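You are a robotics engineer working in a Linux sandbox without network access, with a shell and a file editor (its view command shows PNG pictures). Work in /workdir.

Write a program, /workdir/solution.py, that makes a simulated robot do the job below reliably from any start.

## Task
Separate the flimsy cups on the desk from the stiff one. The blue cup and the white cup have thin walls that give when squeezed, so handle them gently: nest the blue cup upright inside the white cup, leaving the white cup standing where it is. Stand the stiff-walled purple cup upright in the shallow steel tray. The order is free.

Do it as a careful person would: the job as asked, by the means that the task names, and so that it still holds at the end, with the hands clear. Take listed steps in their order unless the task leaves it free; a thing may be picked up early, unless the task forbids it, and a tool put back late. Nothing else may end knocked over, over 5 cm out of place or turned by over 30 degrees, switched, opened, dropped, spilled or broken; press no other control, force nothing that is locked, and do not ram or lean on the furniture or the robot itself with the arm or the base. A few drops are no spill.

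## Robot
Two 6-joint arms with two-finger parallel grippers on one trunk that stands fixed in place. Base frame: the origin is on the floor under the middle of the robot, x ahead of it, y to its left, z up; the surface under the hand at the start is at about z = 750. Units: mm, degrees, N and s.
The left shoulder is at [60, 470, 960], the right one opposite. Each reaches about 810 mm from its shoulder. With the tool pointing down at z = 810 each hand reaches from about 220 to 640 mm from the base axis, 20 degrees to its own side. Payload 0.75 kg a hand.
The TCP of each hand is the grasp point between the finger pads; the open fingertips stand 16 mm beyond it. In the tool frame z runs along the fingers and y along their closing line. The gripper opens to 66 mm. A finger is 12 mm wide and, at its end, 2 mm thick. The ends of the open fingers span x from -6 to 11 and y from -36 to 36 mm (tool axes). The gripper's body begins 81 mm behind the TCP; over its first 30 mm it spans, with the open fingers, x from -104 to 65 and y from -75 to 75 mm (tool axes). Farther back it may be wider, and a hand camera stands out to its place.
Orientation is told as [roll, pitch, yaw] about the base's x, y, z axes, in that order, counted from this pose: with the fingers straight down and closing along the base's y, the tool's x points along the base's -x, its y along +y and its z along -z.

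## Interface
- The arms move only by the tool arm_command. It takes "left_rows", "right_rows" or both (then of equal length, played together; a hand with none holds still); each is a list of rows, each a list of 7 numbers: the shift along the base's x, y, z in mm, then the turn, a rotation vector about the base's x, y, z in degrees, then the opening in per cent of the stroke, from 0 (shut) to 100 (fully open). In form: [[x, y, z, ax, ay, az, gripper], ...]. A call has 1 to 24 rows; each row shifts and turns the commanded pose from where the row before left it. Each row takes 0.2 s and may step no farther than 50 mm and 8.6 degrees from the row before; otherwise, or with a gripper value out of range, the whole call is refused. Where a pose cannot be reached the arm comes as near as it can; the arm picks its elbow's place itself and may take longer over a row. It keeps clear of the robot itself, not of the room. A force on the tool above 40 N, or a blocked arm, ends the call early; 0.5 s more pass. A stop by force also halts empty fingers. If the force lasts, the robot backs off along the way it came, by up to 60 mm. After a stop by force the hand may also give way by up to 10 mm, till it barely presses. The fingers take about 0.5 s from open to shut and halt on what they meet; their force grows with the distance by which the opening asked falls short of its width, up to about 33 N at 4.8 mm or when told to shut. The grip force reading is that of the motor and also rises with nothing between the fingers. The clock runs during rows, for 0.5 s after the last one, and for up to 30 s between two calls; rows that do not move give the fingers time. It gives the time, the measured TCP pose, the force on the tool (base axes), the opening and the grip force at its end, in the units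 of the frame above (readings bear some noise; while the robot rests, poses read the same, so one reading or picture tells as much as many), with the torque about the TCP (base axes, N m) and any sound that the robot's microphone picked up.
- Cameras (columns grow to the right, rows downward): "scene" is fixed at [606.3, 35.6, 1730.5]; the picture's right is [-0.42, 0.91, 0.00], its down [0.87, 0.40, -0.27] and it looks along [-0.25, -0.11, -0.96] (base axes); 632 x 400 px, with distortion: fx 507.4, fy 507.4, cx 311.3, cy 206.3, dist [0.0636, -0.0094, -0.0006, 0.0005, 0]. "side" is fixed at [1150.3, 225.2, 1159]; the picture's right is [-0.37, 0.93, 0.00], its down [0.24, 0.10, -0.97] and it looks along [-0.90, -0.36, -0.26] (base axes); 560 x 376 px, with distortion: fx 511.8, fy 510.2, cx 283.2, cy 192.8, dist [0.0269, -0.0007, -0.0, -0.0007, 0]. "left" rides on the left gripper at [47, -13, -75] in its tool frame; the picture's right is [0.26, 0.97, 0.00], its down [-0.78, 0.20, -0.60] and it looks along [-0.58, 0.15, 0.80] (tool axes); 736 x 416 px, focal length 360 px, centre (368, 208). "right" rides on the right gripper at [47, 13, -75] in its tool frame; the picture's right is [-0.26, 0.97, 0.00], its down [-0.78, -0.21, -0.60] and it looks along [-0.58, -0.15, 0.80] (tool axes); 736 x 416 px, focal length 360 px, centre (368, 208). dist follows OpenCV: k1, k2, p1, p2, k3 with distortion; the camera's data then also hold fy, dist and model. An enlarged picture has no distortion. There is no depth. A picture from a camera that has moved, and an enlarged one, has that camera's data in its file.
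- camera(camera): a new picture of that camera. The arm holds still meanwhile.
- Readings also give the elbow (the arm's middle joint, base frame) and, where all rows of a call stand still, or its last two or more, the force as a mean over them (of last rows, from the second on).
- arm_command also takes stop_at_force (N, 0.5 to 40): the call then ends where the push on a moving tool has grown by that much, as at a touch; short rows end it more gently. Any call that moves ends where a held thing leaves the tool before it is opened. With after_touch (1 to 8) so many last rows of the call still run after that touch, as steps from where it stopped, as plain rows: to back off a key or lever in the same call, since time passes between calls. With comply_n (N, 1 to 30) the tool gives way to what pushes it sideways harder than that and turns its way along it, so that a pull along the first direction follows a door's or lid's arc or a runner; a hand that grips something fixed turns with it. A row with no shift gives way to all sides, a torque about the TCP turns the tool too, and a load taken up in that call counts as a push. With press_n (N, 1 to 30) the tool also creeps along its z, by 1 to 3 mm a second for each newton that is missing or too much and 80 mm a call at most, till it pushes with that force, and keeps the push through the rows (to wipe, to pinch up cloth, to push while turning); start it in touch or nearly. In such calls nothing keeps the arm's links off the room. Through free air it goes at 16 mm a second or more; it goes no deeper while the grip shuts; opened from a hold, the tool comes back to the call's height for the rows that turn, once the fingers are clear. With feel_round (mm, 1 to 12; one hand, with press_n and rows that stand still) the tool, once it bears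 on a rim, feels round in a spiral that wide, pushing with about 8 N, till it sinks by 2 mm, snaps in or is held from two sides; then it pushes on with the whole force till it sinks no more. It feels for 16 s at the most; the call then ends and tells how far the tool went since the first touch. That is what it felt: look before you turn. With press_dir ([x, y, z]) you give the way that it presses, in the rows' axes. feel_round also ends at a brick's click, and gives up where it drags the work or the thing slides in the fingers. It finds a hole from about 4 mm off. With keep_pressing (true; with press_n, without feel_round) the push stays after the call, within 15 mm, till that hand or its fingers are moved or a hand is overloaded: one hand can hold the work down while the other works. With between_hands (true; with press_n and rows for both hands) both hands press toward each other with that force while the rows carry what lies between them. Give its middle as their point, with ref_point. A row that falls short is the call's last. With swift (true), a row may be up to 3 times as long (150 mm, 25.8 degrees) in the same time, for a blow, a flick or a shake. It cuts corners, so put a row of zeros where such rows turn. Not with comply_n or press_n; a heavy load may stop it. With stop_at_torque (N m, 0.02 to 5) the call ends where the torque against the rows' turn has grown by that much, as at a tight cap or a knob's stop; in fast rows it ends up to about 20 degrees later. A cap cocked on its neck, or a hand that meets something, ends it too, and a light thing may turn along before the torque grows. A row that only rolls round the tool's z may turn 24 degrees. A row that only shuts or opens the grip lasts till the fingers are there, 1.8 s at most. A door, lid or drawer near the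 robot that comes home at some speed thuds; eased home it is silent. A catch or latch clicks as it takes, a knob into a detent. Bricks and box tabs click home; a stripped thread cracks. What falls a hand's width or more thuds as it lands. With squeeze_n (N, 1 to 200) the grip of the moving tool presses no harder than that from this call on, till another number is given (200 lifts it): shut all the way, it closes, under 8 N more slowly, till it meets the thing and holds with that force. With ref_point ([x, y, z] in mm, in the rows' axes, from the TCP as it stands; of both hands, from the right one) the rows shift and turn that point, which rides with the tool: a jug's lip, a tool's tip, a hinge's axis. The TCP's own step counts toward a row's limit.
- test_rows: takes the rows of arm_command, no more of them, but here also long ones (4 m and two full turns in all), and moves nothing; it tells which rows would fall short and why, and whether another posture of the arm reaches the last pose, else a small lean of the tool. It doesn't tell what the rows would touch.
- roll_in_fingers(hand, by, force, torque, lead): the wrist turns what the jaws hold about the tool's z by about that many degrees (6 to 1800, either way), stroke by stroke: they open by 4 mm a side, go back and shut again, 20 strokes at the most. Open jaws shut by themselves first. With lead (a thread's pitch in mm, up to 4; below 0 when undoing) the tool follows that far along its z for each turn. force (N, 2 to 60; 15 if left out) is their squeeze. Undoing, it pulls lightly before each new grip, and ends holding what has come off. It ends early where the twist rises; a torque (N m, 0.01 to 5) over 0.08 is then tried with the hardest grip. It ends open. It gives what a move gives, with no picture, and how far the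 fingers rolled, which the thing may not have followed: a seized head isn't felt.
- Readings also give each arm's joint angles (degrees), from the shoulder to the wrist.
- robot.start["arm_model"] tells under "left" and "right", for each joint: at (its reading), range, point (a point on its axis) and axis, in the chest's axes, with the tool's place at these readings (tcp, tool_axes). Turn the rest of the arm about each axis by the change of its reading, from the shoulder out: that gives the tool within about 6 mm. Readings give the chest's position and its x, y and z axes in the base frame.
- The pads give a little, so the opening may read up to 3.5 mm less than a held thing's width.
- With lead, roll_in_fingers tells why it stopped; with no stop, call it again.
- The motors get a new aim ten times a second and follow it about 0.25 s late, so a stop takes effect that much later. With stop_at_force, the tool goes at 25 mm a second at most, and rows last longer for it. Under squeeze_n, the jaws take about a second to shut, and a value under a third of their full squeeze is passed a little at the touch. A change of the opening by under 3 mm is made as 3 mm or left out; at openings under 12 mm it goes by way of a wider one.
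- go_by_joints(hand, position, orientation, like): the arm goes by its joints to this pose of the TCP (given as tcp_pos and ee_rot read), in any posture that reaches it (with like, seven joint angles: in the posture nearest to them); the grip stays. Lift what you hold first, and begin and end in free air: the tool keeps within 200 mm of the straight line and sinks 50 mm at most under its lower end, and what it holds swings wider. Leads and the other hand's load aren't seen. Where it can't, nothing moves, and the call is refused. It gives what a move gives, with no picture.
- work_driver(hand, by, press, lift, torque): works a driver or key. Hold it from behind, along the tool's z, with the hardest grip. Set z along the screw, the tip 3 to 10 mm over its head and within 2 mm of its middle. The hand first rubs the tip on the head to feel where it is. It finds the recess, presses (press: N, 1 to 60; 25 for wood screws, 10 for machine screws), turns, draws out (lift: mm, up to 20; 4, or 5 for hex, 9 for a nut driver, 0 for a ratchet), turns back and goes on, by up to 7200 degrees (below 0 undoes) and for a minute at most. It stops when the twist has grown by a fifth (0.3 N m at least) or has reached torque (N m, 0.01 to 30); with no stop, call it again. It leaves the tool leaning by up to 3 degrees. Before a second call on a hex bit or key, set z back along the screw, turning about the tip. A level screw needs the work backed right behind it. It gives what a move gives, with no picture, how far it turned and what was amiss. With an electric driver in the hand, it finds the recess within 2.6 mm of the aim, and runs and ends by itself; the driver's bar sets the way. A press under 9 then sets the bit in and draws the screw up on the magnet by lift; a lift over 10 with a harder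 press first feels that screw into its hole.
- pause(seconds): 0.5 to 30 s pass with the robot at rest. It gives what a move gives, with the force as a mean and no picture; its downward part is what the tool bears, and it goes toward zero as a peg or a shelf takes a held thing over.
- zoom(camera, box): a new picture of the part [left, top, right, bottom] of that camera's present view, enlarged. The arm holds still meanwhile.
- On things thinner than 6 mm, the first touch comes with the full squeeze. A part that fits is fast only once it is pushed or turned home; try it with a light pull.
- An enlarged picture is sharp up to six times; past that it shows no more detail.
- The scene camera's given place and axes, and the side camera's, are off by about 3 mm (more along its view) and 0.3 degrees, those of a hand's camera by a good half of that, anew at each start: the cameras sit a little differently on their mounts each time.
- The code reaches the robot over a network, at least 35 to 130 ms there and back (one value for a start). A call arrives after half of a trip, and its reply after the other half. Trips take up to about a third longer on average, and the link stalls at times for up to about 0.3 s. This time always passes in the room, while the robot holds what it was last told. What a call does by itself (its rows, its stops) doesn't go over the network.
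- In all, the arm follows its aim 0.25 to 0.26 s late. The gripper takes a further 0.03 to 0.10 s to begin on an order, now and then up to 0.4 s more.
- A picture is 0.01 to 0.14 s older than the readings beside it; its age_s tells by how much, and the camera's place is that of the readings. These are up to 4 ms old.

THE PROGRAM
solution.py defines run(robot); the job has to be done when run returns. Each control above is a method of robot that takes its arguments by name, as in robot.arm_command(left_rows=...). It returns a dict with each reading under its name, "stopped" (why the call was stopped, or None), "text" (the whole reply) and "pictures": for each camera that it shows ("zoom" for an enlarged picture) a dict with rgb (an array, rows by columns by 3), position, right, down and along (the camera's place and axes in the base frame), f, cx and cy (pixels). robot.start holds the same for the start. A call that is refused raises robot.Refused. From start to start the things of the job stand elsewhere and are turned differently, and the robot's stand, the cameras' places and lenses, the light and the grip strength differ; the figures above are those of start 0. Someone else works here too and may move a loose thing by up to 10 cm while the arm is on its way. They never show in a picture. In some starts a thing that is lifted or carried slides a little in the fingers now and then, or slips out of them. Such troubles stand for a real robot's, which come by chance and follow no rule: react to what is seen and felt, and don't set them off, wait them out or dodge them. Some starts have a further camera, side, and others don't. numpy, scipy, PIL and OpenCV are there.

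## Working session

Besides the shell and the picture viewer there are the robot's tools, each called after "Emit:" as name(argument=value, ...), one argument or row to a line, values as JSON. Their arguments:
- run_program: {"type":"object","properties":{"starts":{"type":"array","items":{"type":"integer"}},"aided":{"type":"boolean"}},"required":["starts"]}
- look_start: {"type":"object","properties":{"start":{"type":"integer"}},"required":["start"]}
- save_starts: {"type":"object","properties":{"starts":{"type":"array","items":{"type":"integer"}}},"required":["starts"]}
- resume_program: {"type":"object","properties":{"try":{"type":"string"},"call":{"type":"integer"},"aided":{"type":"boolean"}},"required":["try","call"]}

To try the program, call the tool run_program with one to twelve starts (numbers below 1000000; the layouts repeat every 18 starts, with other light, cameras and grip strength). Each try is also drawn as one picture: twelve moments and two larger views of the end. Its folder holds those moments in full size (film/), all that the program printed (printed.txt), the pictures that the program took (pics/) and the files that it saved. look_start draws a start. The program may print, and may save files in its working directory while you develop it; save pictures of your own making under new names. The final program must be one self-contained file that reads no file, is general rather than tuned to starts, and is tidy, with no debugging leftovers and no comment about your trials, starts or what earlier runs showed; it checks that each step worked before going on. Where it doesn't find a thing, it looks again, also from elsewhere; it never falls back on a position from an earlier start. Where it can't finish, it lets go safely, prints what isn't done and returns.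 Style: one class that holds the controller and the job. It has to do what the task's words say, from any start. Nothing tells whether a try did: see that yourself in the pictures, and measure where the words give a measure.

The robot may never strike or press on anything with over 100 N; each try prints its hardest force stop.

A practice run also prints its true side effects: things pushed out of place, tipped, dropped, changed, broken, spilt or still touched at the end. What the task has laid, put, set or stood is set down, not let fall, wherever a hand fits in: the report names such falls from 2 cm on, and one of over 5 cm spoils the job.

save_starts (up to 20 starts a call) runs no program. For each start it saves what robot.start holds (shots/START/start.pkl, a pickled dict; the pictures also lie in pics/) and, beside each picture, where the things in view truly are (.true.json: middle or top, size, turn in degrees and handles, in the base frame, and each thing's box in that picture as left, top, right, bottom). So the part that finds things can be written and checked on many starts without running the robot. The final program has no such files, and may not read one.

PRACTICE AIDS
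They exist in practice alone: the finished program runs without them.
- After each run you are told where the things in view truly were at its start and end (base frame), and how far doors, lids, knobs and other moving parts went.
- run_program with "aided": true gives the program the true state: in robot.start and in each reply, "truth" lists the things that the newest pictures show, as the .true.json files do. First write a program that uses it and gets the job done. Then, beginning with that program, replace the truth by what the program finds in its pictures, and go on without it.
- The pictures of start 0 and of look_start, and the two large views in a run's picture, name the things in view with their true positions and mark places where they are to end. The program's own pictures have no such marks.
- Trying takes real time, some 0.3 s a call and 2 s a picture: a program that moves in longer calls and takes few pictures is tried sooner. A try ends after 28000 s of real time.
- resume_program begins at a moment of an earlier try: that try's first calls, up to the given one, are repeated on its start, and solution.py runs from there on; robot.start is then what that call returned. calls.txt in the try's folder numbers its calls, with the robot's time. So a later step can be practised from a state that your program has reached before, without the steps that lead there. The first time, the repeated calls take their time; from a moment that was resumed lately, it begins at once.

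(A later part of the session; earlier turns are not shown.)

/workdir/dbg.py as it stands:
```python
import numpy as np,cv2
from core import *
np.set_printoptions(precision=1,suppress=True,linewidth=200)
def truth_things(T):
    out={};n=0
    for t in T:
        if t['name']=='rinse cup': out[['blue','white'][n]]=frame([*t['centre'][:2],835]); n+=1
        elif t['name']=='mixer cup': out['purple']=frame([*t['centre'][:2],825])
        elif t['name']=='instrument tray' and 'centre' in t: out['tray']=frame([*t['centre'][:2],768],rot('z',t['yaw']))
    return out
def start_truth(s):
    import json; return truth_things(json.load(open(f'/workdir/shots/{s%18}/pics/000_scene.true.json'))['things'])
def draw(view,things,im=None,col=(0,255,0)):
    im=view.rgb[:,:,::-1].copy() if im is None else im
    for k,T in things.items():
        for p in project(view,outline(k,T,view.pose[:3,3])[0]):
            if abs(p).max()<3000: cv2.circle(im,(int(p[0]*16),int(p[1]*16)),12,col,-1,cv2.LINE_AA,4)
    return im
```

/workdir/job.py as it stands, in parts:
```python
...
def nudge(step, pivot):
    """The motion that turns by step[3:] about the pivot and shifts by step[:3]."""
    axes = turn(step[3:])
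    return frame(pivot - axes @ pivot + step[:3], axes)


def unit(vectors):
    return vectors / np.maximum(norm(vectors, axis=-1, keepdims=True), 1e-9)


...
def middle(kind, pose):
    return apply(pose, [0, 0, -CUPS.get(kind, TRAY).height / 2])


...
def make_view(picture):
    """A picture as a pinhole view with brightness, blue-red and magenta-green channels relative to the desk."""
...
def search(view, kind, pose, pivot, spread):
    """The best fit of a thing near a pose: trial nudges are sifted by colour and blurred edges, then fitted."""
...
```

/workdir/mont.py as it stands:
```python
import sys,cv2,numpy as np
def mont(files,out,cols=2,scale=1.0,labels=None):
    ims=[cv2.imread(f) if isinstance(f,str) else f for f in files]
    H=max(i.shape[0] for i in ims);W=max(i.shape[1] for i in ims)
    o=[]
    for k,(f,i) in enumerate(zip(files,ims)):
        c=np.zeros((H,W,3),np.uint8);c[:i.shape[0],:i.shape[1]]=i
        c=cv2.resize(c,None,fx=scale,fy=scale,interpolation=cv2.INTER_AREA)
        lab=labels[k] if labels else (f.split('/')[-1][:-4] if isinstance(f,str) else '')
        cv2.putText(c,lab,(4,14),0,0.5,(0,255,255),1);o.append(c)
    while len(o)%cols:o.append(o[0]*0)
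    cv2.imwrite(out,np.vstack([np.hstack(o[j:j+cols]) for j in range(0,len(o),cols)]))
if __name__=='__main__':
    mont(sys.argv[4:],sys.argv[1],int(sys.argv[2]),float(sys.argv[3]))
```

Emit:
run_program(
  starts=[2,5,7],
  aided=true,
)

```text
start 2: the program ran to its end; ended at 105 s after 71 calls; force stops 0; side effects: none; picture: runs/009_start2/film.png
truly, at the start (base frame, mm): rinse cup middle [477.0, -280.0, 793.0], turned -115.0 degrees; rinse cup middle [566.0, -113.0, 793.0], turned 23.0 degrees; mixer cup middle [552.0, 179.0, 788.0], turned 161.0 degrees; instrument tray top [382.0, 37.0, 753.0], turned -88.0 degrees; instrument tray middle [382.0, 37.0, 759.0], turned -88.0 degrees
truly, at the end (base frame, mm): rinse cup middle [570.0, -115.0, 826.0], turned -123.0 degrees; rinse cup middle [570.0, -115.0, 793.0], turned 23.0 degrees; mixer cup middle [375.0, 70.0, 792.0], turned 161.0 degrees; instrument tray top [381.0, 38.0, 753.0], turned -88.0 degrees
truly, parts that move: desk phone zero key slides from 0 (shut) to 2 (open) mm: -0 at the start, -0 to -0 on the way, -0 at the end; desk phone nine key slides from 0 (shut) to 2 (open) mm: -0 at the start, -0 to -0 on the way, -0 at the end; cove light switch turns from -9 (shut) to 9 (open) degrees: 9 at the start, 9 to 9 on the way, 9 at the end; wall spot switch turns from -9 (shut) to 9 (open) degrees: 9 at the start, 9 to 9 on the way, 9 at the end

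start 5: the program ran to its end; ended at 101 s after 71 calls; force stops 0; side effects: none; picture: runs/009_start5/film.png
truly, at the start (base frame, mm): rinse cup middle [609.0, -150.0, 793.0], turned 35.0 degrees; rinse cup middle [716.0, -148.0, 793.0], turned -15.0 degrees; mixer cup middle [655.0, 247.0, 788.0], turned 6.0 degrees; instrument tray top [572.0, 7.0, 753.0], turned -21.0 degrees; instrument tray middle [572.0, 7.0, 759.0], turned -21.0 degrees
truly, at the end (base frame, mm): rinse cup middle [716.0, -150.0, 825.0], turned 32.0 degrees; rinse cup middle [716.0, -150.0, 793.0], turned -12.0 degrees; mixer cup middle [542.0, 24.0, 792.0], turned -8.0 degrees; instrument tray top [572.0, 7.0, 753.0], turned -21.0 degrees; sweet jar middle [571.0, 653.0, 936.0], turned -85.0 degrees
truly, parts that move: desk phone zero key slides from 0 (shut) to 2 (open) mm: -0 at the start, -0 to -0 on the way, -0 at the end; desk phone nine key slides from 0 (shut) to 2 (open) mm: -0 at the start, -0 to -0 on the way, -0 at the end; cove light switch turns from -9 (shut) to 9 (open) degrees: 9 at the start, 9 to 9 on the way, 9 at the end; wall spot switch turns from -9 (shut) to 9 (open) degrees: 9 at the start, 9 to 9 on the way, 9 at the end; shelf light switch turns from -9 (shut) to 9 (open) degrees: 9 at the start, 9 to 9 on the way, 9 at the end

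start 7: the program ran to its end; ended at 113 s after 76 calls; force stops 0; side effects: none; picture: runs/009_start7/film.png
truly, at the start (base frame, mm): rinse cup middle [445.0, -240.0, 793.0], turned -2.0 degrees; rinse cup middle [626.0, -52.0, 793.0], turned -147.0 degrees; mixer cup middle [561.0, 153.0, 788.0], turned -143.0 degrees; instrument tray top [361.0, 49.0, 753.0], turned 165.0 degrees; instrument tray middle [361.0, 49.0, 759.0], turned 165.0 degrees
truly, at the end (base frame, mm): rinse cup middle [630.0, -53.0, 826.0], turned -48.0 degrees; rinse cup middle [630.0, -53.0, 793.0], turned -150.0 degrees; mixer cup middle [350.0, 77.0, 792.0], turned -152.0 degrees; instrument tray top [357.0, 60.0, 753.0], turned 167.0 degrees
truly, parts that move: desk phone zero key slides from 0 (shut) to 2 (open) mm: -0 at the start, -0 to -0 on the way, -0 at the end; desk phone nine key slides from 0 (shut) to 2 (open) mm: -0 at the start, -0 to -0 on the way, -0 at the end; cove light switch turns from -9 (shut) to 9 (open) degrees: 9 at the start, 9 to 9 on the way, 9 at the end; wall spot switch turns from -9 (shut) to 9 (open) degrees: 9 at the start, 9 to 9 on the way, 9 at the end
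```

```bash
cd /workdir; cut -c1-220 runs/009_start2/log.txt; python3 mont.py /tmp/m.png 5 0.5 runs/009_start2/f*.jpg
```

```text
   3.6 swing c1 l [ 271.8  392.9 1093.8] err [-0.7  0.8  6.9] q [-19 -25 107  -1  98   1] op 66.0 B[477, -280, 793]t0y-115 W[566, -113, 793]t0y23 P[552, 179, 788]t0y161 T[382, 37, 759]t0y-88 
   6.2 swing c2 r [ 271.8 -392.9 1093.8] err [ 0.1 -1.3  5.6] q [ 19 -25 107   1  98   0] op 66.0 
   6.2   f00 c4 tray step [-4.1 -3.   1.3 -0.   0.  -0.1] hits 54 share 0.76 mid [376.8  39.  760.3] tilt 0.0 
   6.2 find scene tray True [376.6  38.8 768. ]
   6.2   f01 c6 blue step [-0.5 -7.3 -2.  -0.   0.   0. ] hits 148 share 0.97 mid [ 474.5 -277.3  790.5] tilt 0.0 
   6.2 find scene blue True [ 474.7 -276.2  835. ]
   6.2   f02 c8 white step [ 4.3  0.3  0.3 -0.   0.  -0. ] hits 146 share 0.99 mid [ 564.3 -109.7  792.8] tilt 0.0 
   6.2 find scene white True [ 564.3 -109.8  835. ]
   6.2   f03 c10 purple step [ 4.7  3.   2.2 -0.   0.  -0. ] hits 80 share 1.00 mid [549.7 183.  789.7] tilt 0.0 
   6.2 find scene purple True [549.8 183.  825. ]
  12.9 swing c11 r [ 249.4 -132.2 1038.2] err [-2.8 -1.9 -9.7] q [ 61 -11 113   0  52   1] op 66.0 
  12.9   f04 c12 tray step [ 7.4  5.1 -7.9 -0.6  0.7 -2.9] hits 84 share 0.93 mid [391.6  31.3 746.5] tilt 0.9 
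  12.9   cal r [-1.7 -3.6  1.   1.  -1.2 -0.4  0.6  0.8 -2.3]
  12.9   f05 c13 tray step [ 0.4 -0.1 -0.1  0.1  0.1 -0. ] hits 88 share 0.98 mid [376.7  39.2 759.1] tilt 0.1 
  12.9   cal r [-2.  -3.4  1.   1.  -1.2 -0.4  0.5  0.9 -2.2]
  17.5 swing c14 l [510.8 213.9 961.6] err [ -7.3  -1.7 -15.7] q [-30  26  75  -1  69 -19] op 66.0 
  18.7 move c15 l [510.8 213.9 911.6] err [ 1.3 -4.4  0.6] q [-29  28  79  -2  61 -18] op 66.0 
  18.7   f06 c16 purple step [ 9.9 -3.9  3.9 -1.9  1.2 -0.2] hits 80 share 0.61 mid [555.5 172.3 790.6] tilt 2.3 
  18.7   cal l [-6.9  3.5 -0.6 -0.4 -0.4  1.   2.3 -0.7  0.7]
  20.6 move c17 l [528.4 207.7 876.4] err [-1.4  0.5 -4.4] q [-28  36  73  -4  60 -19] op 66.0 
  20.6   f07 c18 purple step [-1.3  0.7 -1.7  0.  -0.   0. ] hits 56 share 0.52 mid [548.5 183.7 785.8] tilt 0.0 
  20.6   cal l [-6.   2.8 -0.7 -0.4 -0.5  0.9  2.3 -0.6  0.4]
  22.3 move c19 l [558.4 218.  853.9] err [-1.3  0.4 -1.6] q [-26  41  67  -4  60 -16] op 25.9 
  27.1 move c23 l [558.4 218.  821.9] err [-0.4 -1.2 -0.4] q [-26  44  68  -4  57 -16] op 25.9 
  29.2 jaws l 0 1.9 18.9 P[556, 176, 788]t1y169 
  30.8 move c25 l [558.4 218.  861.9] err [-1.5  0.3 -3.4] q [-26  41  66  -4  63 -16] op 1.9 P[554, 179, 825]t1y168 
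  35.5 move c27 l [398.4  67.6 861.9] err [-0.  -0.5  1.8] q [-49  34  78  -4  57 -15] op 1.9 P[383, 36, 830]t1y145 
  35.5   f08 c28 purple step [-2.7 -5.9  8.8  0.2  0.7 -0. ] hits 144 share 0.98 mid [374.   32.5 838. ] tilt 0.6 P[383, 37, 829]t1y145 
  37.4 move c29 l [400.7  73.5 839.3] err [-0.6  0.   1. ] q [-48  35  81  -4  53 -14] op 1.9 P[385, 43, 806]t1y145 
  37.4   f09 c30 purple step [ 0.5 -0.7  0.4 -0.2  0.   0. ] hits 133 share 0.98 mid [376.3  38.4 814.8] tilt 0.1 P[386, 43, 806]t1y145 
  45.2 move c35 l [400.2  74.1 815.9] err [ 0.8 -0.   0.4] q [-48  38  82  -4  49 -14] op 2.4 P[388, 42, 793]t2y145 T[381, 38, 759]t0y-88 
  46.6 jaws l 25 16.3 0.0 P[383, 61, 792]t0y155 
  48.5 move c37 l [388.8  86.3 831. ] err [-11.5  13.8 -36.1] q [-48  39  82  -4  57 -14] op 16.3 P[377, 70, 792]t0y160 
  48.5   f10 c38 purple step [-0.2  0.4  0.5 -1.2 -0.9 -0. ] hits 28 share 0.20 mid [376.4  39.1 791. ] tilt 1.5 
  53.6 swing c39 l [ 271.8  392.9 1093.8] err [ 2.2  3.3 15. ] q [-19 -24 103  -2  99   0] op 66.0 P[375, 70, 792]t0y161 
  57.0 swing c40 r [ 271.8 -392.9 1093.8] err [-1.  -2.7  2.4] q [ 19 -24 108  -1  96   3] op 66.0 
  60.5 swing c41 l [ 386.3   58.1 1065.6] err [ -7.3  -1.8 -15.9] q [-52  17  73  -2  64  -2] op 66.0 
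  60.5   f11 c42 white step [ 2.3 -0.7  0.6 -1.6 -0.6  0.8] hits 149 share 0.96 mid [ 572.6 -115.7  801.8] tilt 1.7 
  60.5   cal l [-4.8  4.8 -1.1 -0.6 -0.3  0.9  2.2  0.7  1.8]
  60.5   f12 c43 white step [-0.3  0.5 -0.6 -0.1 -0.1  0.1] hits 145 share 0.93 mid [ 564.6 -109.4  792.4] tilt 0.1 
  60.5   cal l [-5.1  4.1 -0.6 -0.5 -0.3  0.8  2.2  0.8  2. ]
  63.9 swing c44 r [ 425.  -301.8  967.9] err [-4.9  0.8 -6.3] q [ 24   2 110   1  53  22] op 66.0 
  65.3 move c45 r [ 425.  -301.8  917.9] err [-3.5  1.3 -2.2] q [ 24   6 115   1  44  21] op 66.0 
  65.3   f13 c46 blue step [-3.3  1.6  8.8 -0.4 -0.5  0.7] hits 147 share 0.99 mid [ 472.7 -274.4  802.2] tilt 0.6 
  65.3   cal r [ -1.5 -10.6  -1.9   1.4   0.3  -0.9   0.9   0.3  -1.6]
  67.0 move c47 r [ 446.  -295.9  884.6] err [-1.8 -3.5 -2.9] q [ 23  12 113   1  40  21] op 66.0 
  67.0   f14 c48 blue step [ 0.1  0.4 -0.  -0.  -0.   0.1] hits 120 share 0.97 mid [ 474.7 -275.8  792.5] tilt 0.1 
  67.0   cal r [ -1.6 -10.8  -1.8   1.4   0.3  -0.9   0.9   0.2  -1.6]
  68.9 move c49 r [ 479.2 -306.9  864.2] err [ 0.4  0.3 -1.5] q [ 20  18 107   2  39  17] op 25.9 
  70.5 move c50 r [ 479.2 -306.9  832.2] err [ 1.3 -0.1 -0.7] q [ 20  22 108   3  34  16] op 25.9 
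  73.5 jaws r 0 4.8 6.5 B[479, -278, 793]t1y-119 
  76.1 move c52 r [ 479.2 -306.9  939.2] err [-0.1 -0.4 -0.6] q [ 20  11 101   2  52  17] op 4.8 B[478, -278, 901]t1y-119 
  81.4 move c55 r [ 566.4 -140.7  939.2] err [ 0.7 -0.  -0.4] q [33 45 45 -4 74 37] op 4.8 B[574, -114, 901]t0y-123 
  81.4   f15 c56 blue step [ 4.   0.4  5.8  0.4 -0.3  0. ] hits 104 share 0.83 mid [ 569.  -109.4  904.9] tilt 0.6 B[574, -114, 902]t0y-123 
  88.2 move c62 r [ 562.6 -140.8  919.6] err [0.1 0.1 0.4] q [34 45 49 -5 71 38] op 4.8 B[570, -114, 882]t1y-123 
  88.2   f16 c63 blue step [ 0.6  0.  -0.8 -0.  -0.   0. ] hits 94 share 0.85 mid [ 565.  -109.7  885. ] tilt 0.3 
  90.5 move c64 r [ 562.  -140.8  892.4] err [-0.2  1.5  0.1] q [34 45 53 -4 66 38] op 4.8 B[569, -113, 855]t1y-123 
  90.5   f17 c65 blue step [-0.8 -0.1  0.3 -0.6  0.8  0. ] hits 77 share 0.62 mid [ 563.5 -108.1  858.2] tilt 0.8 
  92.8 move c66 r [ 562.2 -141.1  861.8] err [ 1.  -0.2  1.1] q [34 46 58 -5 60 38] op 4.8 B[570, -115, 825]t0y-123 W[570, -115, 793]t0y23 
  94.2 jaws r 25 16.8 0.1 B[570, -115, 826]t0y-123 
  96.1 move c68 r [ 563.3 -141.5  911.9] err [-0.9 -0.7 -6.2] q [34 44 53 -4 67 38] op 16.8 
  96.1   f18 c69 blue step [ 1.8 -0.8  3.   0.4 -0.3 -0. ] hits 83 share 0.56 mid [ 566.  -110.6  828.5] tilt 0.5 
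 101.7 swing c70 r [ 271.8 -392.9 1093.8] err [-1.3 -0.8 15.8] q [ 20 -25 106   0  98   4] op 65.8 
 105.1 swing c71 l [ 271.8  392.9 1093.8] err [ 0.6  0.7 10.7] q [-20 -24 104  -2  97  -3] op 66.0 
```

View /tmp/m.png

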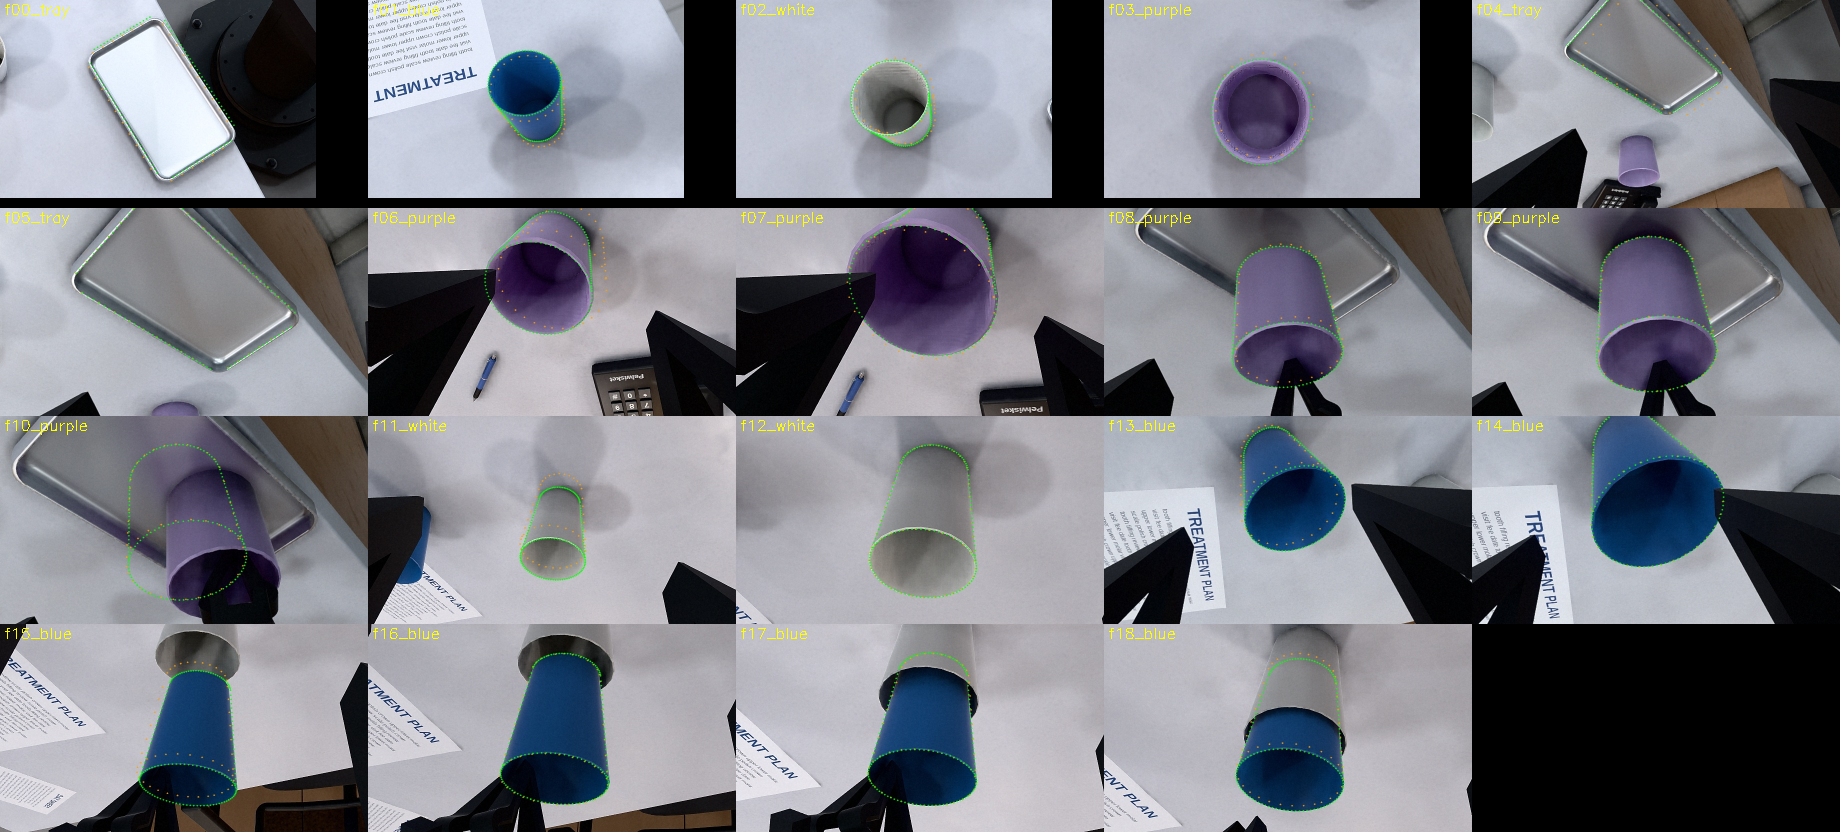

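```bash
cd /workdir && cat > an5.py <<'EOF'
import sys,pickle,glob
from job import *
np.set_printoptions(precision=1,suppress=True,linewidth=220)
for d in sys.argv[1:]:
    R=pickle.load(open(d+'/log.pkl','rb'))
    for i,r in enumerate(R):
        if r['spread'][5]!=0.1: continue
        k=r['kind']; b={'purple':'tray','blue':'white'}.get(k)
        if b not in r['truth']: tb=R[0]['truth'][b]
        else: tb=r['truth'][b]
        if k not in r['truth']: continue
        true=np.array(r['truth'][k]['centre'])-R[0]['truth'][b]['centre']; meas=middle(k,r['found'])-middle(b,r['things'][b]); pred=middle(k,r['pose'])-middle(b,r['things'][b])
        ray=unit(middle(k,r['found'])-r['vpose'][:3,3]); e=meas-true
        print(d[-8:],i,k,'pred err',pred-true,'meas err',e,'along',round(e@ray,1),'across',round(norm(e-(e@ray)*ray),1),'share %.2f'%r['share'])
EOF
python3 an5.py runs/009_*; python3 - <<'EOF'
import pickle,cv2,numpy as np
R=pickle.load(open('/workdir/runs/009_start2/log.pkl','rb'))
a=cv2.imdecode(R[12]['pic']['rgb'],1)[:,:,::-1][50:400,240:510]; b=cv2.imdecode(R[16]['pic']['rgb'],1)[:,:,::-1][20:370,240:510]
cv2.imwrite('/tmp/m.png',cv2.resize(np.hstack([a,b]),None,fx=3,fy=3,interpolation=cv2.INTER_CUBIC))
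EOF
```

```text
Traceback (most recent call last):
  File "/workdir/an5.py", line 12, in <module>
    true=np.array(r['truth'][k]['centre'])-R[0]['truth'][b]['centre']; meas=middle(k,r['found'])-middle(b,r['things'][b]); pred=middle(k,r['pose'])-middle(b,r['things'][b])
                                           ~~~~~~~~~~~~~^^^
KeyError: 'tray'
```

View /tmp/m.png

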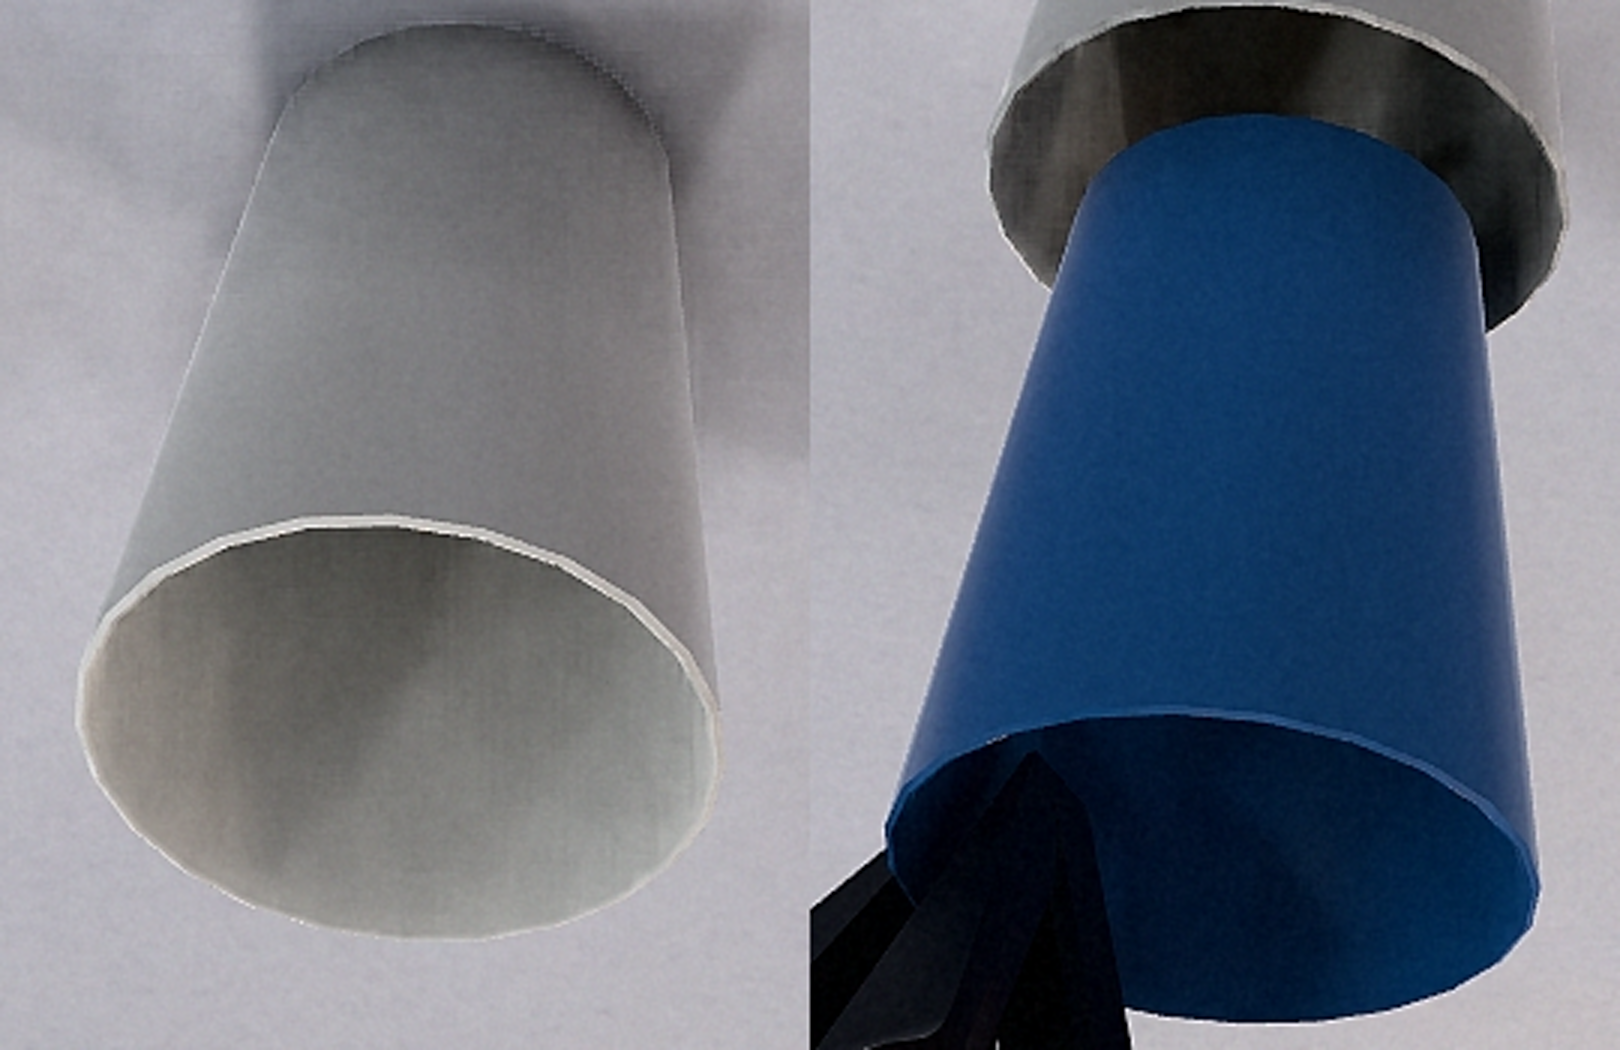

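```bash
cd /workdir && cat > an5.py <<'EOF'
import sys,pickle,glob,re
from dbg import start_truth
from job import *
import job
np.set_printoptions(precision=1,suppress=True,linewidth=220)
def V(r):
    p=dict(r['pic']); p['rgb']=cv2.imdecode(p['rgb'],1); v=make_view(p); v.pose=r['vpose']; v.rgb=p['rgb']; return v
if __name__=='__main__':
  for d in sys.argv[1:]:
    R=pickle.load(open(d+'/log.pkl','rb')); TH=start_truth(int(d.split('start')[1].strip('/')))
    for i,r in enumerate(R):
        if r['kind'] in('white','tray') and abs(r['spread'][5]-0.9)<1e-6:
            f=search(V(r),r['kind'],r['pose'],r['pivot'],[8,8,8,1,1,1]); C=nudge(f.step,r['pivot']); bs=f.share
        if r['spread'][5]!=0.1: continue
        k=r['kind']; b={'purple':'tray','blue':'white'}.get(k)
        if k not in r['truth']: continue
        f=search(V(r),k,r['pose'],r['pivot'],r['spread'])
        true=np.array(r['truth'][k]['centre'])-middle(b,TH[b]); meas=middle(k,inv(C)@f.pose)-middle(b,r['things'][b]); pred=middle(k,r['pose'])-middle(b,r['things'][b])
        ray=unit(middle(k,r['found'])-r['vpose'][:3,3]); e=meas-true
        print(d[-8:],i,k,'z',round(true[2]),'pred err',pred-true,'meas err',e,'along',round(e@ray,1),'across',round(norm(e-(e@ray)*ray),1),'share %.2f %.2f'%(f.share,bs))
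EOF
python3 an5.py runs/009_*; python3 - <<'EOF'
import pickle,cv2,numpy as np
from mont import mont
ims=[]
for s in (2,5,7):
    R=pickle.load(open(f'/workdir/runs/009_start{s}/log.pkl','rb'))
    ims+=[cv2.imdecode(r['pic']['rgb'],1)[:,:,::-1].copy() for r in R if r['kind']=='tray'][::2]
mont(ims,'/tmp/m.png',2,1.15)
EOF
```

```text
9_start2 8 purple z 70 pred err [-1.  -0.4  0.2] meas err [-3.9 -6.6  8.9] along -11.5 across 2.3 share 0.98 0.98
9_start2 9 purple z 47 pred err [-4.8 -5.7  8.4] meas err [-4.5 -6.8  8.7] along -11.8 across 1.3 share 0.98 0.98
9_start2 10 purple z 33 pred err [  5.  -33.   -1.5] meas err [  4.6 -33.   -1.1] along -15.8 across 29.4 share 0.20 0.98
9_start2 15 blue z 110 pred err [-7.2  1.  -2.9] meas err [-3.4  0.6  3. ] along -4.0 across 2.1 share 0.83 0.92
9_start2 16 blue z 90 pred err [-3.9  1.   3.8] meas err [-3.4  0.4  3. ] along -4.0 across 2.2 share 0.85 0.92
9_start2 17 blue z 62 pred err [-3.   1.8  2.9] meas err [-3.9  1.1  3.2] along -4.8 across 1.8 share 0.62 0.92
9_start2 18 blue z 34 pred err [-4.   2.  -0.5] meas err [-2.4  0.7  2.5] along -3.3 across 1.2 share 0.56 0.92
9_start5 8 purple z 70 pred err [11.1  2.7  1.4] meas err [ -2.4 -10.4   3.1] along -9.4 across 5.9 share 0.83 0.90
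9_start5 9 purple z 49 pred err [-0.5 -5.1  5.4] meas err [ -2.9 -10.8   2.6] along -9.4 across 6.6 share 0.82 0.90
9_start5 10 purple z 33 pred err [ 25.  -18.   -1.5] meas err [ -2.5 -10.4   1.2] along -8.2 across 7.0 share 0.72 0.90
9_start5 15 blue z 102 pred err [-7.1 -2.5  3.6] meas err [1.3 2.1 1.8] along -1.6 across 2.6 share 0.76 0.86
9_start5 16 blue z 92 pred err [ 0.5 -0.2  1.4] meas err [-0.1  3.4  2.5] along -3.6 across 2.3 share 0.79 0.86
9_start5 17 blue z 62 pred err [0.5 1.8 2. ] meas err [-0.2  3.3  2.2] along -3.5 across 1.9 share 0.64 0.86
9_start5 18 blue z 32 pred err [0.  2.  0.5] meas err [-0.5  3.6  2.8] along -4.2 across 1.9 share 0.54 0.86
9_start7 8 purple z 72 pred err [-6.8  5.2 -1.4] meas err [-3.5 -5.4  7.8] along -9.7 across 2.8 share 0.85 0.98
9_start7 9 purple z 45 pred err [-6.3 -6.   9.4] meas err [-3.8 -4.1  7.7] along -9.2 across 2.2 share 0.77 0.98
9_start7 10 purple z 33 pred err [  8.  -28.   -1.5] meas err [-4.4 -4.7  7.4] along -9.7 across 1.3 share 0.59 0.98
9_start7 15 blue z 108 pred err [-8.7 -5.  -2.9] meas err [-4.4  0.9  3.3] along -5.0 across 2.4 share 0.70 0.54
9_start7 16 blue z 88 pred err [-5.   3.   4.6] meas err [-3.8  1.1  4.6] along -5.4 across 2.6 share 0.84 0.54
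9_start7 17 blue z 62 pred err [-5.3  2.2  5. ] meas err [-2.8  0.   3.8] along -3.9 across 2.7 share 0.58 0.54
9_start7 18 blue z 34 pred err [-4.   1.  -0.5] meas err [-2.2 -0.2  2.5] along -2.8 across 1.9 share 0.56 0.54
```

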